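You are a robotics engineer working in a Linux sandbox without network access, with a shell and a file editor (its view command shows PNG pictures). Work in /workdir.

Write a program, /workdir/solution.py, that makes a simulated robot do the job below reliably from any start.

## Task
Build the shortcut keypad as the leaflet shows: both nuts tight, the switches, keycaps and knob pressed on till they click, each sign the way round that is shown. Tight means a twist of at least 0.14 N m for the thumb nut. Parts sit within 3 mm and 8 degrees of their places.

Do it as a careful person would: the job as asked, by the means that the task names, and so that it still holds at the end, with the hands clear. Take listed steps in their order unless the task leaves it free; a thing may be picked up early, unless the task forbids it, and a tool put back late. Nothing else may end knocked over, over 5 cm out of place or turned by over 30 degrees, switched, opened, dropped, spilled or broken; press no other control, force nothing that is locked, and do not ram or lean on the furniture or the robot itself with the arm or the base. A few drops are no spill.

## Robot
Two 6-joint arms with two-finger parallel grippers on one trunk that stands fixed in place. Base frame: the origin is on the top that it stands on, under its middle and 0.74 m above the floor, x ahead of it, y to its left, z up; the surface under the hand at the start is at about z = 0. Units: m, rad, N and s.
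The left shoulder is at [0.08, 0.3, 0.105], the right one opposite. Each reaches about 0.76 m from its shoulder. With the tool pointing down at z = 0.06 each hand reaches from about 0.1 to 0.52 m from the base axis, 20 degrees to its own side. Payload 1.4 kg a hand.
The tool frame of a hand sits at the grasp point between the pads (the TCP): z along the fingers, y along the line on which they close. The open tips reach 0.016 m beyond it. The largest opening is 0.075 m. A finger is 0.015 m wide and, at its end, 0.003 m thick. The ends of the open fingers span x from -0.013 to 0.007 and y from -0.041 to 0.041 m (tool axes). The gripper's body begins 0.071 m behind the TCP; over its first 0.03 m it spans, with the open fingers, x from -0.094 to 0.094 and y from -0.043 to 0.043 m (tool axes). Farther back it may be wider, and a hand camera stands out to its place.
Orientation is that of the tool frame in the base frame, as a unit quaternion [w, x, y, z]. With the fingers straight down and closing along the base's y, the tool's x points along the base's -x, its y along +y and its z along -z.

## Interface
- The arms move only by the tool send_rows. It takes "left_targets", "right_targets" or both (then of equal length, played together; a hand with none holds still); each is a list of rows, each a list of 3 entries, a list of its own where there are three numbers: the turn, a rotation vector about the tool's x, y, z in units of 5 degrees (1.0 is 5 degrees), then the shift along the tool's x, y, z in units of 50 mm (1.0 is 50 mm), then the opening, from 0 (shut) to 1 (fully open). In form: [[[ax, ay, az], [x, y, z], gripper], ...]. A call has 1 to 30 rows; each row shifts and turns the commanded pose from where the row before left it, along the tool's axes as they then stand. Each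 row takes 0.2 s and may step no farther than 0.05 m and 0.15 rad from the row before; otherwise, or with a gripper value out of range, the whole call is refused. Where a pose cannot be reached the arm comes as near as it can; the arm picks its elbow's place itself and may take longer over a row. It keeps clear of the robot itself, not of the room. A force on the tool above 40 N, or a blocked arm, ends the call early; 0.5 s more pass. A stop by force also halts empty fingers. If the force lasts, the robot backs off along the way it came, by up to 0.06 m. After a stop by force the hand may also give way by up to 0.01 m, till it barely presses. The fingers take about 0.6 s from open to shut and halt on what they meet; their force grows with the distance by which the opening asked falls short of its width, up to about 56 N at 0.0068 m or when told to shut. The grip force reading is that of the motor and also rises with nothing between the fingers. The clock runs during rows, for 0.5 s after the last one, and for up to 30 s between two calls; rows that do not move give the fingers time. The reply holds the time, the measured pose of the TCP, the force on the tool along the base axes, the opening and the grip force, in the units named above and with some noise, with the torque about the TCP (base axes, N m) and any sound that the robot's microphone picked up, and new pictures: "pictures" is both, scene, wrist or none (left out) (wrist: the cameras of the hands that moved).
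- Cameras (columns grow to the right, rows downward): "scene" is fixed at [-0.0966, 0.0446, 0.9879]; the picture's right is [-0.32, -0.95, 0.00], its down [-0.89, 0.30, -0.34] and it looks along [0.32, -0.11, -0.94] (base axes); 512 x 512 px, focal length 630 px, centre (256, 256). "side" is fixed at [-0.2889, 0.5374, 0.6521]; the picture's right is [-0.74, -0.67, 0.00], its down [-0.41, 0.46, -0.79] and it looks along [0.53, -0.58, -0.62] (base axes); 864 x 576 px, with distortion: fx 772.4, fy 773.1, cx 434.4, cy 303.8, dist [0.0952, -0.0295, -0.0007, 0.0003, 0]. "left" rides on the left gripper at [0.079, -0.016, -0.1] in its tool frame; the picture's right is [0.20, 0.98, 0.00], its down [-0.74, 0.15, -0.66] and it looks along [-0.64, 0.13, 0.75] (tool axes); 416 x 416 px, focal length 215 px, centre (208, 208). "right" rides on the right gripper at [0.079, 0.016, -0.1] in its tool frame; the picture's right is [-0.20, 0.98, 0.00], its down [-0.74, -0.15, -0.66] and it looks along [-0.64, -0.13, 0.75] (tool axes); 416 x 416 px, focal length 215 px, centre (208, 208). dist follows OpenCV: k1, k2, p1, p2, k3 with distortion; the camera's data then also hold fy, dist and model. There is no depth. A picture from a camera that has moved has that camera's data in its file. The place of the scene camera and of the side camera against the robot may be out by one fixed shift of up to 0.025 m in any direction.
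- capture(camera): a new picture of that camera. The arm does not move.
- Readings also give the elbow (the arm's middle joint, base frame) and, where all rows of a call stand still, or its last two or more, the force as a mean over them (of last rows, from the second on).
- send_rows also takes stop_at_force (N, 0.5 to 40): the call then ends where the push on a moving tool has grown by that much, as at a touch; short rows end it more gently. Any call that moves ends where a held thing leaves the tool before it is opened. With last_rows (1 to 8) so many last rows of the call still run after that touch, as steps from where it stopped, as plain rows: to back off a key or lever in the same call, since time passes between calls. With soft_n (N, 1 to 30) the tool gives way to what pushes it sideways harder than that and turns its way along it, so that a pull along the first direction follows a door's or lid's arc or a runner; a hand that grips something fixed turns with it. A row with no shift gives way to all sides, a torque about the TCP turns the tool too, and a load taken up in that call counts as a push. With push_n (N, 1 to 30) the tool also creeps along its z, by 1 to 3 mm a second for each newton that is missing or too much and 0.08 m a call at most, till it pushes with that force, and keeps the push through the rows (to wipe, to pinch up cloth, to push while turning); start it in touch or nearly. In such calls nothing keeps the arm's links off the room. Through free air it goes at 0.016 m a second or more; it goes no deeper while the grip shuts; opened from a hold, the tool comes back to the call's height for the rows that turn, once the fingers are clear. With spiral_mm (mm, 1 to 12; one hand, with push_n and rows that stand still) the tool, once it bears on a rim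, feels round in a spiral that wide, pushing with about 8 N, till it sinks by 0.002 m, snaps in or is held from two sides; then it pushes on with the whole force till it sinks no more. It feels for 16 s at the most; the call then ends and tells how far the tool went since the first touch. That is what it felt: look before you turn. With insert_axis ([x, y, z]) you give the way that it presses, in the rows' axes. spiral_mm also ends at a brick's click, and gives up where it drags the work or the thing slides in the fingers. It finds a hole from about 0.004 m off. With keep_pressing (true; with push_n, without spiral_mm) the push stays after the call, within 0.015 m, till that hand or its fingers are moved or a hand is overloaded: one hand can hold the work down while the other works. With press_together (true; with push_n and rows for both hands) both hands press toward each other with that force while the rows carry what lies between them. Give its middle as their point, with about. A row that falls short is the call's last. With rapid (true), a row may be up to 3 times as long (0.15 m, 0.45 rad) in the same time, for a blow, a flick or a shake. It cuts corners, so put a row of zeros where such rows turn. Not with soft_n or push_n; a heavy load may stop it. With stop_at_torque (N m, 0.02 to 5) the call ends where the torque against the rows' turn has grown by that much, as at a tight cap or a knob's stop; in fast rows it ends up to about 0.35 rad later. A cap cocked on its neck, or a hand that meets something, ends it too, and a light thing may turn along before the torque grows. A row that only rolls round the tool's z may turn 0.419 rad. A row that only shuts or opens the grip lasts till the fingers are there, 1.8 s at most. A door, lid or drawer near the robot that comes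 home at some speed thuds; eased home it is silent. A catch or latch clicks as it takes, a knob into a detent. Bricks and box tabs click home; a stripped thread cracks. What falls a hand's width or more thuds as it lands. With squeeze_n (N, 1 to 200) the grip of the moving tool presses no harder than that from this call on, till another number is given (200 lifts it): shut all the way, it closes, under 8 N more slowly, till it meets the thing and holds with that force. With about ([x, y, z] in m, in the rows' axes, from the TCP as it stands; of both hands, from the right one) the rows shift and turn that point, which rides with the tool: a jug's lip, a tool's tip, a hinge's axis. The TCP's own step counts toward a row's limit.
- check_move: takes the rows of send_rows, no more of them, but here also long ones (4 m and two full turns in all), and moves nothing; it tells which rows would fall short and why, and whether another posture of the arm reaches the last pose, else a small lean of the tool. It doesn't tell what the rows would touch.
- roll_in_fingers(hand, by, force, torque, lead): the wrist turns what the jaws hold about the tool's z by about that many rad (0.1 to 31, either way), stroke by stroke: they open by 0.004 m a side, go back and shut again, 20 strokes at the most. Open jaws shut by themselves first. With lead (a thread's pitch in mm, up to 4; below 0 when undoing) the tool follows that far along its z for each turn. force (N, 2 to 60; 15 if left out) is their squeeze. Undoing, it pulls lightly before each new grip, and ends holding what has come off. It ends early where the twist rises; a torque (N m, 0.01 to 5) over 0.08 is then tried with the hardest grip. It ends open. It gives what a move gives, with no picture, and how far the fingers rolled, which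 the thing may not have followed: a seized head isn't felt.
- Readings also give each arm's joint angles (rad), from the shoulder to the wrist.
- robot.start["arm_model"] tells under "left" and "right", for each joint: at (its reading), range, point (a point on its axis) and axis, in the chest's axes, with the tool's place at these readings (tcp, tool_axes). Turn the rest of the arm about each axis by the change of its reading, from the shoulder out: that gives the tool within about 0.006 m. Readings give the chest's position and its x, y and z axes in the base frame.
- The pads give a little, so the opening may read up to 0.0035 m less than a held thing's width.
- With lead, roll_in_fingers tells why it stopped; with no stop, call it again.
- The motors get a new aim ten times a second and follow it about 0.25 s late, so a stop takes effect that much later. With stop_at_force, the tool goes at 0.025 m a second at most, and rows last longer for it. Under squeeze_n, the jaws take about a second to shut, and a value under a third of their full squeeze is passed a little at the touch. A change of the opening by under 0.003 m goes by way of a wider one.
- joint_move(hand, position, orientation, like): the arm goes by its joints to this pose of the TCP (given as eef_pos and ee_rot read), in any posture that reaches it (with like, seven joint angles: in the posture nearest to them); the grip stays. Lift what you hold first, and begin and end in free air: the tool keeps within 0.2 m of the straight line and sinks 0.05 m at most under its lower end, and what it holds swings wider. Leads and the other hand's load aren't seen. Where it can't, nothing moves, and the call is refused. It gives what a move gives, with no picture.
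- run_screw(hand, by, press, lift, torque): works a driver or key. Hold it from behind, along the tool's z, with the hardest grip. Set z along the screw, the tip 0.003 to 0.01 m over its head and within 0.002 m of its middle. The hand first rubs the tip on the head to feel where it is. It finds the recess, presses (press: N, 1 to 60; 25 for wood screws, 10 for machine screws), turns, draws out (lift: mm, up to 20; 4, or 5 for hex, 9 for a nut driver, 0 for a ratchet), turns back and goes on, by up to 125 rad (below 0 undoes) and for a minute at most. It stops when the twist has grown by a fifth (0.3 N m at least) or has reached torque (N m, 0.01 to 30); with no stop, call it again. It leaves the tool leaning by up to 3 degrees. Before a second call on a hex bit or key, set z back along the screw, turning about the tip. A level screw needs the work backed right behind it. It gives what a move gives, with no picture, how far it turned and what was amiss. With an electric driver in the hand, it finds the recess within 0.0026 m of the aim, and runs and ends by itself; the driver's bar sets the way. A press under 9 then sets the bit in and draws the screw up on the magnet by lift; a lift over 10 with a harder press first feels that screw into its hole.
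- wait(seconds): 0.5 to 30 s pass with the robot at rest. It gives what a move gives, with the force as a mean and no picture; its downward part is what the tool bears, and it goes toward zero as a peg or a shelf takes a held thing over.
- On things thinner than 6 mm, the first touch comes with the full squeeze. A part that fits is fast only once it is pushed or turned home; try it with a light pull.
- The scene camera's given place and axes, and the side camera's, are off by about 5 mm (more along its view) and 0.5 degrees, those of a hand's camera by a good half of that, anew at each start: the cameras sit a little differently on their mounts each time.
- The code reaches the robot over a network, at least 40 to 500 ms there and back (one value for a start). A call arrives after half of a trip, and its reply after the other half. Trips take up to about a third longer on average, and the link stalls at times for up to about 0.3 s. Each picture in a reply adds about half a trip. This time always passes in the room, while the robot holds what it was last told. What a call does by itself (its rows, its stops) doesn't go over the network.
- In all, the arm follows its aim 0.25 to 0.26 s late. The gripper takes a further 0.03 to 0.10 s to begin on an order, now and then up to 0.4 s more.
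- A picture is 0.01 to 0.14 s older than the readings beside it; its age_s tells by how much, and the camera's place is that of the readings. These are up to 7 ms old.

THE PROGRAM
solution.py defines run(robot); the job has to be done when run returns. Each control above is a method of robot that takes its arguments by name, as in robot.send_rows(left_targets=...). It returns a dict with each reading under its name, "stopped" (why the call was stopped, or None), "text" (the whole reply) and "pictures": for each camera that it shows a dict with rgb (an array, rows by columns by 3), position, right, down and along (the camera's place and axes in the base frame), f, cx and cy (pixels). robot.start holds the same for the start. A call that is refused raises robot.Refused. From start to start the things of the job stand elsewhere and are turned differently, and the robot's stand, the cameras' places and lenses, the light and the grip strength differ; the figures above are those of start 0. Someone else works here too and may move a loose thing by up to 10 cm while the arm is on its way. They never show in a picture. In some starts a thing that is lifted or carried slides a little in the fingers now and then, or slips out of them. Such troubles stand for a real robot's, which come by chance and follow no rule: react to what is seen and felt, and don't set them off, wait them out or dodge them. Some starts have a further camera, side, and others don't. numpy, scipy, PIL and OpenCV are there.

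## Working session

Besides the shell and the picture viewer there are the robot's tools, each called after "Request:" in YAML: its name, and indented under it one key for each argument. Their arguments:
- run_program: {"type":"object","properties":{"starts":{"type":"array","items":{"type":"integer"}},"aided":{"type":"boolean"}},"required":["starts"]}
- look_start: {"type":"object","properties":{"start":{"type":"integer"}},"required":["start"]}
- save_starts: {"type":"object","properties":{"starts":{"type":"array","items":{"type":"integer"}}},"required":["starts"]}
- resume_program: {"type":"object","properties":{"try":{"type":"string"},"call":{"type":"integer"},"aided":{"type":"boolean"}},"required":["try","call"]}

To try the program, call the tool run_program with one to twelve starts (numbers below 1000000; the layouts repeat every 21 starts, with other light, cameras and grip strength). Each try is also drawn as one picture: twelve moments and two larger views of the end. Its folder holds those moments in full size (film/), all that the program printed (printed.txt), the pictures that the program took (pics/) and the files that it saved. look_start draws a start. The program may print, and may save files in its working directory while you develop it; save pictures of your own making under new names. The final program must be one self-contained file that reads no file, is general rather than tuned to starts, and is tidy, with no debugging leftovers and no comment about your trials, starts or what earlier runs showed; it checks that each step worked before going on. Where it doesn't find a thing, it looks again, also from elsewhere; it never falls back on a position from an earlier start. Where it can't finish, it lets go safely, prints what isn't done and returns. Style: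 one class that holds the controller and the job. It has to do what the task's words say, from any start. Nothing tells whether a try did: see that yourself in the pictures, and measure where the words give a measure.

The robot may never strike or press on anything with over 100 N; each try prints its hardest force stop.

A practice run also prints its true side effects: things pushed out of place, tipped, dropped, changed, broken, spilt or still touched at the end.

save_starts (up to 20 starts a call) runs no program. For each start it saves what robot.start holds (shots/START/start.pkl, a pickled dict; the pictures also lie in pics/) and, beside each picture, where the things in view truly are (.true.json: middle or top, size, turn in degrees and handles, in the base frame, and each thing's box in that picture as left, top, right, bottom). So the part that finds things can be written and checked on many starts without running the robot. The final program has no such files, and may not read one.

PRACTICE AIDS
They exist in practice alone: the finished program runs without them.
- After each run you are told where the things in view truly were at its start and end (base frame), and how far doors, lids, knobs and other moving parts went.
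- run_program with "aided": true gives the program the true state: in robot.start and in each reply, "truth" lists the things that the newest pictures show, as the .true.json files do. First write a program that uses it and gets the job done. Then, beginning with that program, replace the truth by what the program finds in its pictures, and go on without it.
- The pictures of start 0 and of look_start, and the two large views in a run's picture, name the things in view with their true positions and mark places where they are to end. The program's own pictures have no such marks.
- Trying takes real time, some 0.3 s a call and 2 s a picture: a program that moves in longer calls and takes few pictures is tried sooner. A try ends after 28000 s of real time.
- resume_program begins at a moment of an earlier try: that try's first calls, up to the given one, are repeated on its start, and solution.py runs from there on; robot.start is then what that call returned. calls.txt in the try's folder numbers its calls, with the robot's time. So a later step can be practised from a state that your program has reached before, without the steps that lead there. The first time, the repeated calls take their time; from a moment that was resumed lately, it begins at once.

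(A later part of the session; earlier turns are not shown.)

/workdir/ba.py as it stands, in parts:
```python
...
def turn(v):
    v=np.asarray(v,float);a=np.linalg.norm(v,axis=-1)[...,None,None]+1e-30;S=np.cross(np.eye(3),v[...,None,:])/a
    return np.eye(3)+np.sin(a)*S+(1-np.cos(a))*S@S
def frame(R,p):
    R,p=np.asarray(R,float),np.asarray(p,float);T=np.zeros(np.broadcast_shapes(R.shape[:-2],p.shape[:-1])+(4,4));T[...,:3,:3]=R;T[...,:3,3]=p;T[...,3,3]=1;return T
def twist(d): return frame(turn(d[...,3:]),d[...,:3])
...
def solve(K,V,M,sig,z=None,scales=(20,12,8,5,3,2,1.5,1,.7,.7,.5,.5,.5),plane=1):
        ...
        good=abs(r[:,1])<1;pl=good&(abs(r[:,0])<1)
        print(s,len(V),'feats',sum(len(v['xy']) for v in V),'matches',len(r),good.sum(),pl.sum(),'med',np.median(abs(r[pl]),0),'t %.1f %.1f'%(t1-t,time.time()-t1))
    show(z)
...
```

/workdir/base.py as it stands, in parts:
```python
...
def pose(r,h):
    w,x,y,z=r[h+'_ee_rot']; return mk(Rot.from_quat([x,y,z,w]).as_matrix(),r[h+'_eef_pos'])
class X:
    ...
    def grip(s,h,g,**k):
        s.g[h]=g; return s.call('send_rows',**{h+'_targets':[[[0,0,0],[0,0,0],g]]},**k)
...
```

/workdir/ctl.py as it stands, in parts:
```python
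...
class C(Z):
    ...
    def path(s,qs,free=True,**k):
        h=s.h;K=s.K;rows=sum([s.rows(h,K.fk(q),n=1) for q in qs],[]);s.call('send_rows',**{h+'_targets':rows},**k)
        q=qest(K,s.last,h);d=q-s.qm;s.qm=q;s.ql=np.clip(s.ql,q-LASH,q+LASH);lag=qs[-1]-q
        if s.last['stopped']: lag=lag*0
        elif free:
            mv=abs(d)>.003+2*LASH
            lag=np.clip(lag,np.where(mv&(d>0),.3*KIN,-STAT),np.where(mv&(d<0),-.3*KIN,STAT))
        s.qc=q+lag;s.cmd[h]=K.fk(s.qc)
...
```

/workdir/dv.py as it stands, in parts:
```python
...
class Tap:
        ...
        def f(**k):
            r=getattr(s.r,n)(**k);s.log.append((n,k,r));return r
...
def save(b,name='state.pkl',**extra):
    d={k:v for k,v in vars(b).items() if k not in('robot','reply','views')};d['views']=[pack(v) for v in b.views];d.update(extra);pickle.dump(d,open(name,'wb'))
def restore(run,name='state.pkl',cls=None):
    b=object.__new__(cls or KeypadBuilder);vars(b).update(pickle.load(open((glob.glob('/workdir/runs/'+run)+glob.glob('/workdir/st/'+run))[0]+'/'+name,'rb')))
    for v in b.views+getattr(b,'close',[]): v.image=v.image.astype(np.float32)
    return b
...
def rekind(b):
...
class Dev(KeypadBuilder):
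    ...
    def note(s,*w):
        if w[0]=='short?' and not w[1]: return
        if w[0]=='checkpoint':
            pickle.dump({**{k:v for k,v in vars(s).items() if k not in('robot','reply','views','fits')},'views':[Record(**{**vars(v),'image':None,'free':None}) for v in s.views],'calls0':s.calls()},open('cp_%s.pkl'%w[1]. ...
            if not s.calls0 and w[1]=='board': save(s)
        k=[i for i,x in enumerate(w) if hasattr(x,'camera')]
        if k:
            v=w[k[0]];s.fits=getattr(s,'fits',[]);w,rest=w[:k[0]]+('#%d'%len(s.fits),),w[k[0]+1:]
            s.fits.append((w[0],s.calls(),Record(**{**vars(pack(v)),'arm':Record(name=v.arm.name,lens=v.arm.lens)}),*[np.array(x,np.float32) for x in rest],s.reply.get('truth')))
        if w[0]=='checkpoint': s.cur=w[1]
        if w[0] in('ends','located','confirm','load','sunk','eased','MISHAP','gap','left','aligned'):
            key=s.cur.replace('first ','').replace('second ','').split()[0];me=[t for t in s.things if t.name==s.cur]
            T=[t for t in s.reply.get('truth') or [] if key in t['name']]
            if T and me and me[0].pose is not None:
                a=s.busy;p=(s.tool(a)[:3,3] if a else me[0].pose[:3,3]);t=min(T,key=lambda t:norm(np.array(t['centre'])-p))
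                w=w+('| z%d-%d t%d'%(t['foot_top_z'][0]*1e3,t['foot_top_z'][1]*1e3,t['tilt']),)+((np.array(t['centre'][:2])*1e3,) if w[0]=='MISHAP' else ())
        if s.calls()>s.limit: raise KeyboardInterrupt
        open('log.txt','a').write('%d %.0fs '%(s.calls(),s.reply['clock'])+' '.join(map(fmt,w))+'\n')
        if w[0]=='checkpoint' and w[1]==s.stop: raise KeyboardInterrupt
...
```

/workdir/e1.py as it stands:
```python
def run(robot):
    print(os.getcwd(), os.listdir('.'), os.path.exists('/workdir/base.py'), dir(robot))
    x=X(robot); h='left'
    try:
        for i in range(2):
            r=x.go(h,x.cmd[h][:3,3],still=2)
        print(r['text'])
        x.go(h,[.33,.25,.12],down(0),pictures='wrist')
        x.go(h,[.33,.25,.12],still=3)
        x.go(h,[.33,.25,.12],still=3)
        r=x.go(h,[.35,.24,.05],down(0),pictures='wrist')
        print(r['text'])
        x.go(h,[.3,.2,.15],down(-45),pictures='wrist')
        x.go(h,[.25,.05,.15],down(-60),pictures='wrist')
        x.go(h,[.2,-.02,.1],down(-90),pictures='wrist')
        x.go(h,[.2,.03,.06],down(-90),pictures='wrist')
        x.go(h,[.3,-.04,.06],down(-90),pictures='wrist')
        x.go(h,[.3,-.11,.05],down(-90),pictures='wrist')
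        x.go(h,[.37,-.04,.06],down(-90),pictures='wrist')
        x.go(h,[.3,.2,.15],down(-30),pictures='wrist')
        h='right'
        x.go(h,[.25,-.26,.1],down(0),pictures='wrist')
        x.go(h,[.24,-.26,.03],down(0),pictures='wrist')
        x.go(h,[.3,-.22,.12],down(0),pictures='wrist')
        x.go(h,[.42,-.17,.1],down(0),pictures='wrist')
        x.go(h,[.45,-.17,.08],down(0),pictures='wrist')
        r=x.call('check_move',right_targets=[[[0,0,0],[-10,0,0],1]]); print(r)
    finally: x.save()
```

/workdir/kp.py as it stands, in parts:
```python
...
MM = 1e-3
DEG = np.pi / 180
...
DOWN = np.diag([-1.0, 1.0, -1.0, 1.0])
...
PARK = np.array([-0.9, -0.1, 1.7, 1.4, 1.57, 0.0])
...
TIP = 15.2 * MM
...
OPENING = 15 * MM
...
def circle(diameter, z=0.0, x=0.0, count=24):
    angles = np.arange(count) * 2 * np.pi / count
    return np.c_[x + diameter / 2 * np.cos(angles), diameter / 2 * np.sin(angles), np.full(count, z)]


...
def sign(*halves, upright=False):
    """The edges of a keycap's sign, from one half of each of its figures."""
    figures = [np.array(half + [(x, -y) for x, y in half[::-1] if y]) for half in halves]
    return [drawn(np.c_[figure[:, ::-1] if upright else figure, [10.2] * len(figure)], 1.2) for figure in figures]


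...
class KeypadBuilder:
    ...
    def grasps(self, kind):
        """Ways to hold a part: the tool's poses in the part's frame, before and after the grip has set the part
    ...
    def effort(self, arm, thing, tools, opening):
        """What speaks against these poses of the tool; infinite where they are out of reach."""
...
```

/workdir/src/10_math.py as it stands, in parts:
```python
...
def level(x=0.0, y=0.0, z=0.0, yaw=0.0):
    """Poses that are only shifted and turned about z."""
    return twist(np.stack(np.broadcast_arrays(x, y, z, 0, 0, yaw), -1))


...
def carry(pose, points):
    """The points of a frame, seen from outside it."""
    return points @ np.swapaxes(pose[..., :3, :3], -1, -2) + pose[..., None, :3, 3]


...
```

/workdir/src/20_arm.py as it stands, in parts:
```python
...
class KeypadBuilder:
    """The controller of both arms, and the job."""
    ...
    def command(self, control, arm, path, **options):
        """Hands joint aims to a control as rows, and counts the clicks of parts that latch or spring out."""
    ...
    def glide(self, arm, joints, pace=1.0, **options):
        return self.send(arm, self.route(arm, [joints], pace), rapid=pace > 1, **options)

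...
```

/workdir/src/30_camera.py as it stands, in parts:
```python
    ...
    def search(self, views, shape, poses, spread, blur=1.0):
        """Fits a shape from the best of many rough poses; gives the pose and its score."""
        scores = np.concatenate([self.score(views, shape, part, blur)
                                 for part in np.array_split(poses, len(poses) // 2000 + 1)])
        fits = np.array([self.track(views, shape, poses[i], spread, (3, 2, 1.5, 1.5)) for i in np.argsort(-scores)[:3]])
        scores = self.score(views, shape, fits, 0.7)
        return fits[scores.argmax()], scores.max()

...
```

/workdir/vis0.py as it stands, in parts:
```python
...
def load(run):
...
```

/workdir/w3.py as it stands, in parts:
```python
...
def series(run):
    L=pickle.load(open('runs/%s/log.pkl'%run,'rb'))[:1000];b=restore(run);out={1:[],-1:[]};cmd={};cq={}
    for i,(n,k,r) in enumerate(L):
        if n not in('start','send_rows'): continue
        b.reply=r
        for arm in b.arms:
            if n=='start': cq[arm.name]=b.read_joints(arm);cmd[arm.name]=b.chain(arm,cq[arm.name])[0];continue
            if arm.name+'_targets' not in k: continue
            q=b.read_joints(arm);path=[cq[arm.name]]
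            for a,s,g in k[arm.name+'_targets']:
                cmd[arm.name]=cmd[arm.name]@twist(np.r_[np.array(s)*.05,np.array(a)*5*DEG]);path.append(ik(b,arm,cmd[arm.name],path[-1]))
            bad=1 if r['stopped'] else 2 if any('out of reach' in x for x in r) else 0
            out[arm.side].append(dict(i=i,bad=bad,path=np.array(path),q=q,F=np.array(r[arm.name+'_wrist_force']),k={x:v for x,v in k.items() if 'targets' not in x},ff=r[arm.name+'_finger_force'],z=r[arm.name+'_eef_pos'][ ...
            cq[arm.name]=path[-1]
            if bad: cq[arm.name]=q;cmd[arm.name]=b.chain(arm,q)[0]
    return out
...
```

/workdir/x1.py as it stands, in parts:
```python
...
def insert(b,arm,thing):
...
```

```bash
cd /workdir; cat > w7.py <<'E'
from dv import *
SS=pickle.load(open('lag3.pkl','rb'));SL=np.array([4.2,10,8.5,6.3,7.3,6.2])*1e-3
R=[];T=[]
for S in SS:
    P=S[0]['J']@S[0]['J'].T*8e-3**2;E=np.zeros(6)
    for s in S:
        J,H=s['J'],s['H']
        if s['bad']: P=J@J.T*8e-3**2;E=np.zeros(6);continue
        lag=s['path'][-1]-s['q']-H@E;slid=abs(s['d'])>12e-3;res=lag-np.sign(s['d'])*SL
        P=P+J@J.T*(.4e-3)**2
        dp=np.diff(s['path'],axis=0);k=np.flatnonzero(abs(dp).max(1)>1e-4)
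        if s['free']:
            if len(k): R.append(np.r_[s['d'],lag,dp[k[-1]],len(dp)-1-k[-1]]*np.r_[[1e3]*18,1])
            K=P@H.T@inv(H@P@H.T+np.diag(np.where(slid,3e-3,8e-3)**2));E=E+K@np.where(slid,res,lag);P=P-K@H@P
        elif len(dp)==1 and abs(s['F'][2])<2 and s['z']>.05: T.append(np.r_[s['q']-s['q0'],lag,dp[0]]*1e3)
R=np.array(R);T=np.array(T)
for j in range(6):
    print('j',j+1)
    for sg in(1,-1):
        print('  ',sg,' '.join('%s:%.1f±%.1f(%d)'%(lo,np.median(x),x.std(),len(x)) for lo,hi in((0,8),(8,20),(20,50),(50,500)) for x in [R[(R[:,j]*sg>12)&(abs(R[:,12+j])>=lo)&(abs(R[:,12+j])<hi),6+j]*sg] if len(x)>5),
          '| trim moved: %.1f±%.1f'%(np.median(x:=T[(T[:,j]*sg>1.5)&(T[:,12+j]*sg>0),6+j]*sg),x.std()),'stuck: %.1f p90 %.1f'%(np.median(y:=T[(abs(T[:,j])<.7)&(T[:,12+j]*sg>1)&(T[:,6+j]*sg>0),6+j]*sg),np.percentile(y,90)),len(x),len(y))
E
python w7.py 2>&1 | grep -v -i warn; wc fake.py; head -30 fake.py
```

```text
j 1
   1 0:3.8±4.1(371) 8:4.9±4.1(22) 20:4.4±3.9(62) 50:4.1±5.3(109) | trim moved: 4.9±2.9 stuck: 6.1 p90 9.5 588 132
   -1 0:3.0±3.6(217) 8:4.2±2.9(68) 20:4.0±3.5(89) 50:4.0±5.8(277) | trim moved: 3.5±3.1 stuck: 5.9 p90 9.4 329 60
j 2
   1 0:11.8±6.1(94) 8:11.2±6.2(289) 20:9.6±5.5(198) 50:10.2±4.5(77) | trim moved: 4.8±6.4 stuck: 2.5 p90 5.9 140 144
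   -1 0:5.0±6.7(20) 8:11.6±8.5(480) 20:10.2±5.2(313) 50:6.0±4.6(87) | trim moved: 13.8±7.1 stuck: 9.8 p90 18.9 443 133
j 3
   1 0:6.5±5.6(18) 8:9.2±5.9(61) 20:8.4±5.8(414) 50:8.1±7.9(590) | trim moved: 7.6±5.6 stuck: 8.1 p90 13.2 655 166
   -1 0:10.9±7.9(28) 8:9.2±6.6(151) 20:8.9±6.7(529) 50:10.6±7.9(70) | trim moved: 6.6±6.0 stuck: 5.5 p90 11.5 277 286
j 4
   1 0:6.8±4.6(60) 8:5.8±4.9(128) 20:5.8±4.9(352) 50:6.0±5.0(223) | trim moved: -5.3±7.0 stuck: 1.9 p90 5.1 139 33
   -1 0:6.1±5.0(121) 8:8.9±23.8(37) 20:6.5±4.4(215) 50:5.9±5.4(633) | trim moved: 4.8±5.7 stuck: 3.8 p90 8.2 489 123
j 5
   1 0:6.1±3.7(100) 8:8.5±3.1(134) 20:8.1±4.0(79) 50:6.9±6.1(36) | trim moved: 1.4±4.8 stuck: 2.7 p90 7.6 273 167
   -1 0:5.9±4.7(129) 8:7.8±3.0(73) 20:9.8±3.5(84) 50:8.2±3.2(54) | trim moved: 1.4±7.4 stuck: 2.3 p90 5.1 167 52
j 6
   1 0:6.2±4.7(307) 8:6.0±5.7(15) 20:6.6±5.2(84) 50:7.9±4.3(157) | trim moved: 4.3±5.0 stuck: 1.3 p90 4.7 154 71
   -1 0:5.4±4.1(295) 8:5.3±4.0(30) 20:6.5±5.5(116) 50:5.8±5.2(179) | trim moved: 0.2±5.5 stuck: 1.4 p90 3.8 194 101
 16  52 829 fake.py
# replay a run's survey offline:  b=replay(run)
from dv import *
import json
from PIL import Image
class Fake:
    Refused=RuntimeError
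    def __init__(s,run):
        s.d=glob.glob('/workdir/runs/'+run)[0];s.L=pickle.load(open(s.d+'/log.pkl','rb'));s.i=0;s.P=sorted(glob.glob(s.d+'/pics/*.png'));s.log=[0]
        s.start=dict(s.L[0][2],pictures={n:s.pic(s.d+'/pics/000_%s.png'%n) for n in('left','right')});s.P=[p for p in s.P if '/000_' not in p]
    def pic(s,p): return dict(json.load(open(p[:-3]+'json')),rgb=np.array(Image.open(p).convert('RGB')))
    def send_rows(s,**k):
        s.i+=1;n,k0,r=s.L[s.i];r=dict(r)
        if k0.get('pictures')=='wrist': p=s.P.pop(0);r['pictures']={p.split('_')[-1][:-4]:s.pic(p)}
        return r
def replay(run):
    b=KeypadBuilder(Fake(run));b.survey();print(b.calibrate());return b
```

```bash
cd /workdir; cat rp.py; cat > w8.py <<'E'
from dv import *
run,cp,x,y,yaw,lo=sys.argv[1],sys.argv[2],*map(float,sys.argv[3:7])
b=rekind(restore(run,'cp_%s.pkl'%cp));t=[t for t in b.things if t.name==cp.replace('_',' ')][0];t.pose=level(x*MM,y*MM,0,yaw*DEG)
print(b.arms[1].points[0],b.arms[1].limits.T,[f[0][:3,3]*1e3 for f in b.fixtures[:7]])
before,after,awk,plain=b.grasps(t.kind)
for arm in b.arms:
    T=t.pose@before;e=b.effort(arm,t,T,OPENING)+awk;q,ok=b.solve(arm,T,.05);print(arm.name,ok.sum(),len(ok))
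    for i in np.argsort(e)[:12]:
        if e[i]<np.inf: print('  %.1f %.1f'%(e[i],awk[i]),np.degrees(q[i]),T[i][:3,2]*10)
L=pickle.load(open('runs/%s/log.pkl'%run,'rb'))
C=Counter()
for n,k,r in L[int(lo):]:
    if n=='check_move': C[(list(k)[0][:5],re.sub(r'short by.*','',r['text'])[:110])]+=1
for k,v in C.most_common(12): print(v,k)
print(L[int(lo)+3][2]['text'])
E
python w8.py 059_start130 pink_keycap 88 -215 0 827;python w8.py 059_start145 purple_keycap 59 -202 -72 783
```

```text
# replay the arm bookkeeping of a run: rp.py run cp lo hi
from dv import *
def load(run,cp):
    b=object.__new__(KeypadBuilder);vars(b).update(pickle.load(open(glob.glob('runs/'+run)[0]+'/cp_%s.pkl'%cp,'rb')));return rekind(b)
if __name__=='__main__':
  b=load(sys.argv[1],sys.argv[2]);L=pickle.load(open(glob.glob('runs/'+sys.argv[1])[0]+'/log.pkl','rb'));prev=None
  for i in range(int(sys.argv[3]),int(sys.argv[4])):
    n,k,r=L[i]
    if n!='send_rows': continue
    a=b.arms['right_targets' in k];b.reply=r;q=b.read_joints(a);rows=k[a.name+'_targets']
    if prev is not None:
        P=b.chain(a,prev)[0];Q=P
        for w,t,g in rows: Q=Q@twist(np.r_[np.array(t)*.05,np.array(w)*5*DEG])
        d=untwist(inv(P)@Q);d=np.r_[P[:3,:3]@d[:3],P[:3,:3]@d[3:]]
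        print(i,len(rows),'daim',fmt(np.linalg.solve(b.jacobian(a,prev),d)*1e3),'dq',fmt((q-prev)*1e3),'F',r[a.name+'_wrist_force'])
    prev=qTraceback (most recent call last):
  File "/workdir/w8.py", line 3, in <module>
    b=rekind(restore(run,'cp_%s.pkl'%cp));t=[t for t in b.things if t.name==cp.replace('_',' ')][0];t.pose=level(x*MM,y*MM,0,yaw*DEG)
             ~~~~~~~^^^^^^^^^^^^^^^^^^^^
  File "/workdir/dv.py", line 20, in restore
    for v in b.views+getattr(b,'close',[]): v.image=v.image.astype(np.float32)
                                                    ^^^^^^^^^^^^^^
AttributeError: 'NoneType' object has no attribute 'astype'
Traceback (most recent call last):
  File "/workdir/w8.py", line 3, in <module>
    b=rekind(restore(run,'cp_%s.pkl'%cp));t=[t for t in b.things if t.name==cp.replace('_',' ')][0];t.pose=level(x*MM,y*MM,0,yaw*DEG)
             ~~~~~~~^^^^^^^^^^^^^^^^^^^^
  File "/workdir/dv.py", line 20, in restore
    for v in b.views+getattr(b,'close',[]): v.image=v.image.astype(np.float32)
                                                    ^^^^^^^^^^^^^^
AttributeError: 'NoneType' object has no attribute 'astype'
```

```bash
cd /workdir; sed -i "s/^b=rekind(restore(run,'cp_%s.pkl'%cp))/from rp import load\nb=load(run,cp)/" w8.py; python w8.py 059_start130 pink_keycap 88 -215 0 827;python w8.py 059_start145 purple_keycap 59 -202 -72 783
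```

```text
[ 0.1 -0.3  0.1] [[-2.6 -1.5  0.  -1.5  0.  -2.1]
 [ 3.   2.1  3.1  1.5  3.1  2.1]] [array([ 1.3, -2.5,  2.6]), array([ 1.3, -2.5,  2.6]), array([ 1.3, -2.5,  2.6]), array([ 60.3, 300.2,   3.7]), array([ 60.3, 300.2,   3.7]), array([  59.7, -300.2,    2.1]), array([  59.7, -300.2,    2.1])]
left 118 420
  7.4 3.0 [ 92.1  46.1  63.6  57.9  92.1 -90.1] [-0.  -2.1 -9.8]
  7.5 4.2 [  90.8   43.6   68.1   56.3   88.7 -106.1] [-0.5 -2.  -9.8]
  7.7 3.0 [81.9 47.7 61.  59.2 89.7 79.9] [ 0.  -2.1 -9.8]
  8.4 4.0 [ 96.3  47.5  63.6  57.5 104.8 -88.4] [ 2.  -2.1 -9.6]
  8.5 4.0 [ 86.3  45.8  62.8  58.  102.5  81.6] [ 2.  -2.1 -9.6]
  8.5 5.2 [  95.    41.5   74.4   49.5  101.2 -104.6] [ 1.4 -2.5 -9.6]
  8.6 4.0 [ 87.6  46.1  62.2  59.6  79.2 -92. ] [-2.  -2.1 -9.6]
  9.2 4.0 [77.8 50.9 57.7 61.8 77.3 78.1] [-2.  -2.1 -9.6]
  9.3 5.2 [85.2 46.  62.7 55.4 98.5 65.9] [ 1.4 -2.5 -9.6]
  9.5 4.2 [83.  44.6 66.5 56.7 93.1 95.7] [ 0.5 -2.  -9.8]
  9.6 4.2 [81.2 52.1 52.8 63.8 86.6 64.5] [-0.5 -2.  -9.8]
  9.8 5.5 [ 90.8  45.6  63.6  57.5 115.3  83.3] [ 4.  -2.1 -8.9]
right 300 420
  7.9 1.0 [ 38.2 -21.8 150.1  61.3  81.8  40. ] [-2.1  0.  -9.8]
  8.7 0.0 [ 98.7 -44.7 155.7  68.2  89.3 -78.8] [  0.   0. -10.]
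  8.7 3.0 [ 59.3 -21.9 147.5  64.5  95.3  62.3] [ 0.  -2.1 -9.8]
  8.9 3.0 [ 96.2 -27.3 150.2  68.3  88.  -81.5] [-0.  -2.1 -9.8]
  8.9 1.2 [ 96.9 -40.8 155.   65.1  89.2 -65.6] [  0.   0. -10.]
  9.0 2.5 [ 31.3  -7.3 146.   62.5  77.2  31.4] [-4.1  0.  -9.1]
  9.1 1.0 [120.2 -36.8 156.3  65.6  99.9 -56.7] [ 2.1 -0.  -9.8]
  9.1 1.2 [ 46.  -38.2 154.4  63.7  89.1  63.6] [  0.   0. -10.]
  9.5 4.2 [ 53.7 -23.1 148.3  65.9  93.6  71.6] [-0.5 -2.  -9.8]
  9.6 4.2 [ 91.  -24.7 148.9  66.8  86.  -71.9] [-0.5 -2.  -9.8]
  9.7 4.0 [ 48.7 -12.3 144.6  64.5  88.4  49.7] [-2.  -2.1 -9.6]
  9.8 4.0 [  78.8  -26.3  148.5   71.8   80.1 -101.2] [-2.  -2.1 -9.6]
64 ('left_', "left hand would fall short: row 8, 9, 10, 11, 12, 13, 14 (row 8: the arm would meet the robot's body; ")
45 ('right', "right hand would fall short: row 8, 9, 10, 11, 12, 13, 14 (row 8: the arm would meet the robot's body; ")
24 ('right', "right hand would fall short: row 7, 8, 9, 10, 11, 12, 13, 14 (row 7: the arm would meet the robot's body; ")
6 ('left_', 'left hand would fall short: row 7, 8, 9, 10, 11, 12, 13, 14 (row 7: the arm would meet the other arm; ')
3 ('left_', "left hand would fall short: row 7, 8, 9, 10, 11, 12, 13, 14 (row 7: the arm would meet the robot's body; ")
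3 ('right', "right hand would fall short: row 6, 7, 8, 9, 10, 11, 12, 13, 14 (row 6: the arm would meet the robot's body; ")
3 ('left_', "left hand would fall short: row 9, 10, 11, 12, 13, 14 (row 9: the arm would meet the robot's body; ")
1 ('right', 'every row is in reach')
1 ('left_', "left hand would fall short: row 9, 12, 13, 14 (row 9: the arm would meet the robot's body; ")
left hand would fall short: row 8, 9, 10, 11, 12, 13, 14 (row 8: the arm would meet the robot's body; short by 0.014 m and 0.0 rad; no clear posture reaches the last pose from here)
[ 0.1 -0.3  0.1] [[-2.6 -1.5  0.  -1.5  0.  -2.1]
 [ 3.   2.1  3.1  1.5  3.1  2.1]] [array([-13.4,   1. ,   2. ]), array([-13.4,   1. ,   2. ]), array([-13.4,   1. ,   2. ]), array([ 56.2, 301.3,   3.6]), array([ 56.2, 301.3,   3.6]), array([  63.7, -301.3,   -0.1]), array([  63.7, -301.3,   -0.1])]
left 127 420
  3.8 3.0 [ 84.6  40.4  73.2  53.5  92.6 102.8] [ 0.6 -2.  -9.8]
  4.7 4.0 [ 90.4  42.2  68.5  52.3  82.8 -68.9] [-1.3 -2.6 -9.6]
  4.8 4.2 [83.3 42.8 69.  54.9 89.2 86.8] [ 0.1 -2.1 -9.8]
  4.8 3.0 [ 94.5  47.5  60.1  59.8  94.7 -67.5] [ 0.6 -2.  -9.8]
  5.1 4.2 [ 93.8  43.6  67.2  55.8  91.5 -82.9] [ 0.1 -2.1 -9.8]
  5.1 4.0 [ 89.   43.7  65.5  61.4 104.9 105.1] [ 2.6 -1.3 -9.6]
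  5.3 4.0 [ 80.3  38.8  78.8  47.1  80.1 101.3] [-1.3 -2.6 -9.6]
  5.9 5.2 [79.  44.6 68.6 54.8 76.6 85. ] [-1.9 -2.2 -9.6]
  5.9 5.2 [ 87.8  42.4  68.   56.3 102.   88.8] [ 2.1 -2.  -9.6]
  5.9 5.2 [ 89.2  42.2  68.5  55.   78.8 -84.7] [-1.9 -2.2 -9.6]
  6.1 5.5 [ 92.6  40.8  72.1  53.7  88.1 -98.8] [-0.4 -2.  -9.8]
  6.5 5.2 [ 98.   46.4  64.5  57.9 104.1 -81. ] [ 2.1 -2.  -9.6]
right 298 420
  5.4 0.0 [117.9 -41.6 153.9  61.3  87.9 -80.6] [  0.   0. -10.]
  5.7 3.0 [115.2 -24.9 147.9  62.5  86.4 -83.5] [ 0.6 -2.  -9.8]
  5.7 3.0 [ 80.1 -20.6 145.5  59.5  92.9  62. ] [ 0.6 -2.  -9.8]
  6.0 0.0 [ 71.5 -34.2 151.4  56.7  87.2  53. ] [  0.   0. -10.]
  6.6 4.0 [ 94.2 -25.7 146.7  61.7 101.9  78. ] [ 2.6 -1.3 -9.6]
  6.7 4.0 [  99.   -24.5  146.4   65.9   77.9 -102.1] [-1.3 -2.6 -9.6]
  6.8 4.0 [129.7 -19.6 147.9  60.9  94.6 -66.6] [ 2.6 -1.3 -9.6]
  6.8 4.2 [ 74.8 -22.  146.5  60.9  91.   71.6] [ 0.1 -2.1 -9.8]
  6.9 4.2 [110.2 -22.5 146.6  61.1  84.3 -73.6] [ 0.1 -2.1 -9.8]
  7.2 1.0 [  94.9  -40.2  152.4   64.3   75.8 -103.9] [-2.  -0.6 -9.8]
  7.3 4.0 [ 69.5 -11.6 142.8  59.7  85.6  49.2] [-1.3 -2.6 -9.6]
  7.3 1.0 [137.3 -33.8 154.2  59.   98.7 -60.6] [ 2.   0.6 -9.8]
68 ('left_', "left hand would fall short: row 8, 9, 10, 11, 12, 13, 14 (row 8: the arm would meet the robot's body; ")
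65 ('right', "right hand would fall short: row 8, 9, 10, 11, 12, 13, 14 (row 8: the arm would meet the robot's body; ")
4 ('left_', 'left hand would fall short: row 7, 8, 9, 10, 11, 12, 13, 14 (row 7: the arm would meet the other arm; ')
3 ('right', "right hand would fall short: row 9, 10, 11, 12, 13, 14 (row 9: the arm would meet the robot's body; ")
3 ('left_', "left hand would fall short: row 9, 10, 11, 12, 13, 14 (row 9: the arm would meet the robot's body; ")
3 ('right', "right hand would fall short: row 6, 7, 8, 9, 10, 11, 12, 13, 14 (row 6: the arm would meet the robot's body; ")
3 ('right', "right hand would fall short: row 7, 8, 9, 10, 11, 12, 13, 14 (row 7: the arm would meet the robot's body; ")
2 ('right', "right hand would fall short: row 10, 11, 14 (row 10: the arm would meet the robot's body; ")
2 ('left_', 'left hand would fall short: row 8, 9, 10, 11, 12, 13, 14 (row 8: the arm would meet the other arm; ')
2 ('right', "right hand would fall short: row 10, 11, 13, 14 (row 10: the arm would meet the robot's body; ")
1 ('right', 'every row is in reach')
1 ('right', "right hand would fall short: row 5, 6, 7, 8, 9, 10, 11, 12, 13, 14 (row 5: the arm would meet the robot's body")
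left hand would fall short: row 8, 9, 10, 11, 12, 13, 14 (row 8: the arm would meet the robot's body; short by 0.008 m and 0.0 rad; no clear posture reaches the last pose from here)
```

```bash
cd /workdir; cat > w9.py <<'E'
from dv import *
out=[]
for d in sorted(glob.glob('runs/05[389]*')):
    if not os.path.exists(d+'/log.pkl'): continue
    L=pickle.load(open(d+'/log.pkl','rb'));last=L[0][2]
    try: mast=restore(os.path.basename(d)).fixtures[0][0][:2,3]
    except Exception as e: mast=np.zeros(2)
    for n,k,r in L:
        if n=='send_rows': last=r
        if n!='check_move': continue
        a=list(k)[0][:-8];w,x,y,z=last[a+'_ee_rot'];P=frame(Rotation.from_quat([x,y,z,w]).as_matrix(),last[a+'_eef_pos'])
        m=re.search(r'\(row (\d+): ([^;]*); short by ([\d.]+) m',r['text']);bad=int(m.group(1)) if m else 99
        for i,(s,t,g) in enumerate(k[a+'_targets'],1):
            Q=P;P=P@twist(np.r_[np.array(t)*.05,np.array(s)*5*DEG])
            if i<bad: out.append((a,0,P,0,Q))
            elif i==bad and 'body' in m.group(2): out.append((a,1,P,float(m.group(3)),Q))
pickle.dump(out,open('coll.pkl','wb'));print(len(out),sum(o[1] for o in out))
E
python w9.py; cat > w10.py <<'E'
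from dv import *
from scipy.optimize import least_squares
O=pickle.load(open('coll.pkl','rb'));M=np.diag([1,-1,1,1.])
P=np.array([o[2] if o[0]=='left' else M@o[2]@M for o in O]);Q=np.array([o[4] if o[0]=='left' else M@o[4]@M for o in O]);Y=np.array([o[1] for o in O]);S=np.array([o[3] for o in O])
dist=np.minimum(np.hypot(P[:,0,3]-.06,abs(P[:,1,3])-.3),norm(P[:,:2,3],axis=1))
print(np.histogram(dist[Y==1],np.arange(0,.4,.02))[0],np.histogram(dist[Y==0],np.arange(0,.4,.02))[0])
k=dist<.2;P,Q,Y,S=P[k],Q[k],Y[k],S[k]
B=P[(Y==1)&(S>0)].copy();Qb=Q[(Y==1)&(S>0)];d=(B-Qb)[:,:3,3];f=(S[(Y==1)&(S>0)]/norm(d,axis=1)).clip(0,1);B=B+(Qb-B)*f[:,None,None];B=B[f<.9]
def sd(x,P):
    sp=x[4:].reshape(-1,4);c=carry(P,sp[:,:3]*MM)/MM
    foot=np.sqrt((c[...,0]-60)**2+(abs(c[...,1])-300)**2+(c[...,2]-x[0]).clip(0)**2)
    mast=np.sqrt((c[...,0]-x[3])**2+c[...,1]**2+(c[...,2]-x[1]).clip(0)**2)-x[2]
    return (np.minimum(foot,mast)-sp[:,3]).min(-1)
def res(x): return np.r_[(sd(x,P)*(2*Y-1)+2).clip(0),sd(x,B)]
best=None
for seed in range(4):
    g=np.random.default_rng(seed);x=np.r_[70,300,-10,0,(np.array([[0,0,0,70],[-20,0,-50,90],[-44,0,-100,100],[79,-16,-100,80],[-44,0,-166,90]])+g.normal(0,8,(5,4))).ravel()]
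    r=least_squares(res,x,loss='soft_l1',f_scale=3,max_nfev=40);s=sd(r.x,P);print(r.cost,((s<0)!=Y).sum(),len(Y),Y.sum(),sd(r.x,B).std(),r.x)
    if best is None or r.cost<best.cost: best=r
np.save('coll.npy',best.x)
E
time python w10.py
```

```text
76982 1274
[  0   0  25  90 408 517 152  80   2   0   0   0   0   0   0   0   0   0   0] [    0     0     1   151   764  1808  1738  2469  4050  3776  5186 14305 14824  9440  5982  4715  3156  1486   681]
45193.15463284425 1076 16031 1274 11.24357250523017 [  89.9  212.5  -38.7  -10.    13.2  -21.5   -1.5   74.5  -29.3    0.9  -56.2  120.3  -75.2  -24.   -73.2   94.3   88.3  -20.4  -63.9   68.1  -35.2   46.9 -191.4  145.5]
46689.59689086133 1153 16031 1274 11.454313433242712 [ 105.3  217.5  -34.8   -7.6    4.2    6.3    3.8   62.3  -21.1   -0.5  -25.5  106.3  -33.2    0.6  -87.7  126.9   83.3  -22.2  -57.7   65.5  -35.5   48.2 -198.1  138.8]
46767.89734149834 1134 16031 1274 11.453245722011918 [  98.8  212.   -33.1   -9.9    1.5   -4.2   -3.3   50.5  -20.3   -0.8  -32.4  108.7  -35.9    0.8  -81.9  127.2   83.5  -23.   -53.4   65.   -35.3   46.9 -192.5  140. ]
46102.90766810224 1082 16031 1274 11.338126304546929 [  90.3  300.   -40.3   -1.6   13.5  -22.4    0.9   73.2  -30.9    0.7  -58.5  121.7  -26.3   69.5 -111.9   80.3   88.1  -20.7  -63.4   67.8  -16.2    8.  -179.3  141.9]
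real	0m13.351s
user	0m13.048s
sys	0m0.107s
```

```bash
cd /workdir; cat > w11.py <<'E'
from dv import *
O=pickle.load(open('coll.pkl','rb'));M=np.diag([1,-1,1,1.])
P=np.array([o[2] if o[0]=='left' else M@o[2]@M for o in O]);Y=np.array([o[1] for o in O])
img=np.full((1000,1500,3),255,np.uint8)
for row,(cx,cy) in enumerate([(.06,.3),(0,0)]):
  for col,(lo,hi) in enumerate([(0,.035),(.035,.075),(.075,.13)]):
    k=(P[:,2,2]<-.99)&(P[:,2,3]>lo)&(P[:,2,3]<hi)&(np.hypot(P[:,0,3]-cx,P[:,1,3]-cy)<(.2 if row==0 else .15))&((P[:,1,3]>.17) if row==0 else (abs(P[:,1,3])<.13))
    o=np.array([250+500*col,250+500*row])
    for r in(50,100,150,200): cv2.circle(img,o,int(r*1.2),(200,200,200),1)
    for p,y in sorted(zip(P[k],Y[k]),key=lambda a:a[1]):
        v=(inv(p)@[cx,cy,p[2,3],1])[:2]*1200;cv2.circle(img,(o+v*[1,-1]).astype(int),2,(0,0,255) if y else (0,160,0),-1)
cv2.imwrite('view/a.png',img)
E
python w11.py
```

```text
(no output)
```

View /workdir/view/a.png

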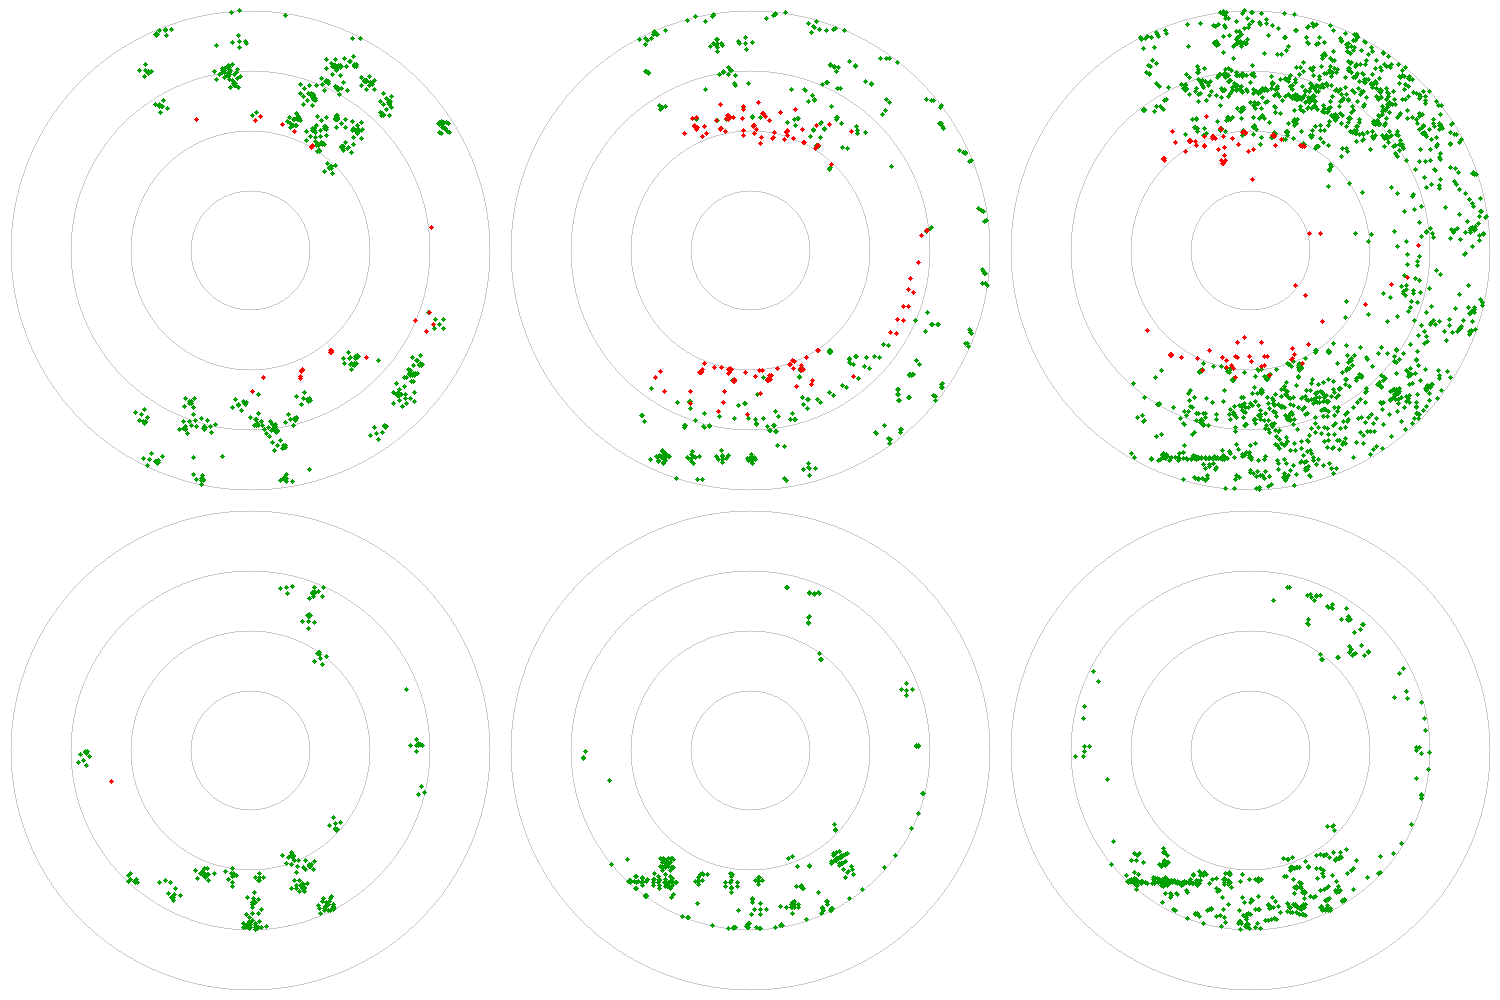

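```bash
cd /workdir; cat > w11.py <<'E'
from dv import *
O=pickle.load(open('coll.pkl','rb'));M=np.diag([1,-1,1,1.])
P=np.array([o[2] if o[0]=='left' else M@o[2]@M for o in O]);Y=np.array([o[1] for o in O])
img=np.full((900,1500,3),255,np.uint8)
for row,(lo,hi) in enumerate([(0,.035),(.035,.075),(.075,.13)]):
    k=(P[:,2,2]<-.96)&(P[:,2,3]>lo)&(P[:,2,3]<hi)&(P[:,0,3]<.2)
    o=np.array([750,280+300*row]);f=lambda v:(o+np.array([-v[1],-v[0]])*1300).astype(int)
    for c in((.06,.3),(.06,-.3),(0,0)): cv2.circle(img,f(c),130,(200,200,200),1);cv2.circle(img,f(c),3,(0,0,0),-1)
    for p,y in sorted(zip(P[k],Y[k]),key=lambda a:a[1]): cv2.circle(img,f(p@[-.025,0,-.06,1]),2,(0,0,255) if y else (0,160,0),-1)
cv2.imwrite('view/a.png',img)
E
python w11.py
```

```text
(no output)
```

View /workdir/view/a.png

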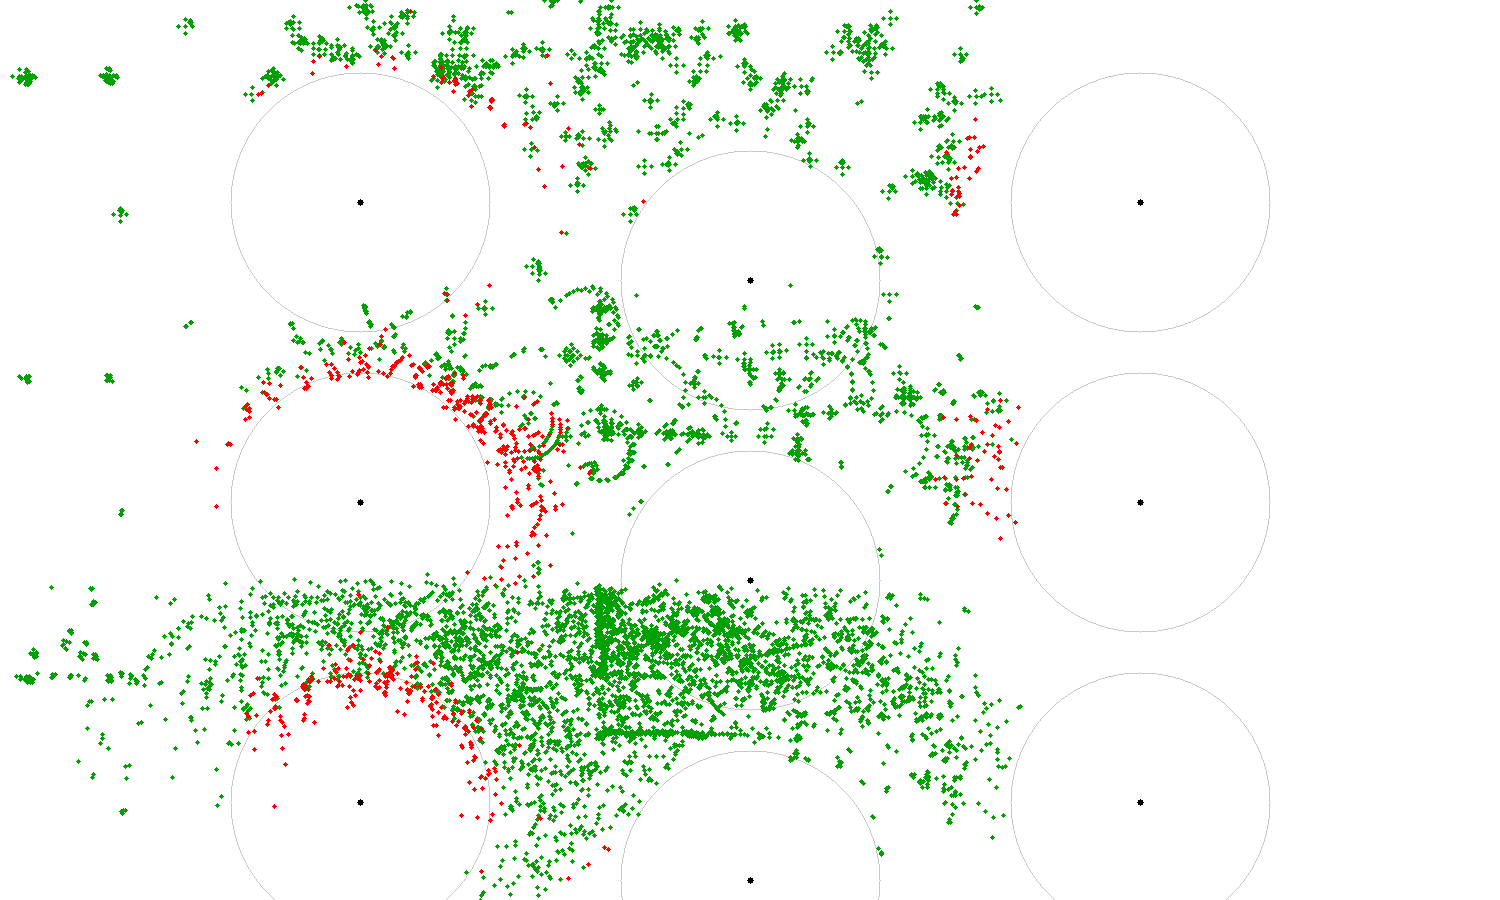

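```bash
cd /workdir; cp solution.py exp059.py; cat > solution.py <<'E'
import sys,os;sys.path.insert(0,'/workdir')
from dv import *
S=int(os.getcwd().split('start')[-1])
def run(robot):
    b=KeypadBuilder(robot);arm=b.arms[0]
    b.glide(b.arms[1],PARK)
    arm.errors=0*arm.errors;g=np.random.default_rng(S);out=[];t0=time.time()
    while len(out)<140 and time.time()-t0<240:
        other=g.random()<.25;bearing=g.choice([90,90,75,60,40,0])*DEG
        way=np.array([np.cos(bearing),np.sin(bearing)*(1 if other else -1),0]);c=np.array([.06,-.3 if other else .3,0])
        lean=g.choice([0,15,25,35,45])*DEG;d=turn([0,0,g.choice([0,0,-40,40])*DEG])@way
        R=turn(np.cross([0,0,1],d)*lean)@turn([0,0,g.integers(24)*15*DEG])@DOWN[:3,:3]
        r=np.arange(.2,.04,-.008);T=frame(R,c+np.outer(r,way)+[0,0,.003])@level(z=-TIP)
        q,ok=b.solve(arm,T,.02);n=len(r) if ok.all() else ok.argmin()
        if n<12: continue
        hub=b.hub(arm,q[0]);path=np.vstack([np.linspace(arm.aim,hub,4)[1:],np.linspace(hub,q[0],5)[1:-1],q[:n]])
        arm.opening=float(g.choice([0,.4,1]))
        try: text=b.command(robot.check_move,arm,path)['text']
        except Mishap as e: continue
        out.append(dict(other=other,bearing=bearing,lean=lean,T=T[:n],r=r[:n],opening=arm.opening,text=text,gap=arm.gap))
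        if len(out)==70: b.grip(arm,0)
    pickle.dump(out,open('map.pkl','wb'));print(len(out))
E
```

```text
(no output)
```

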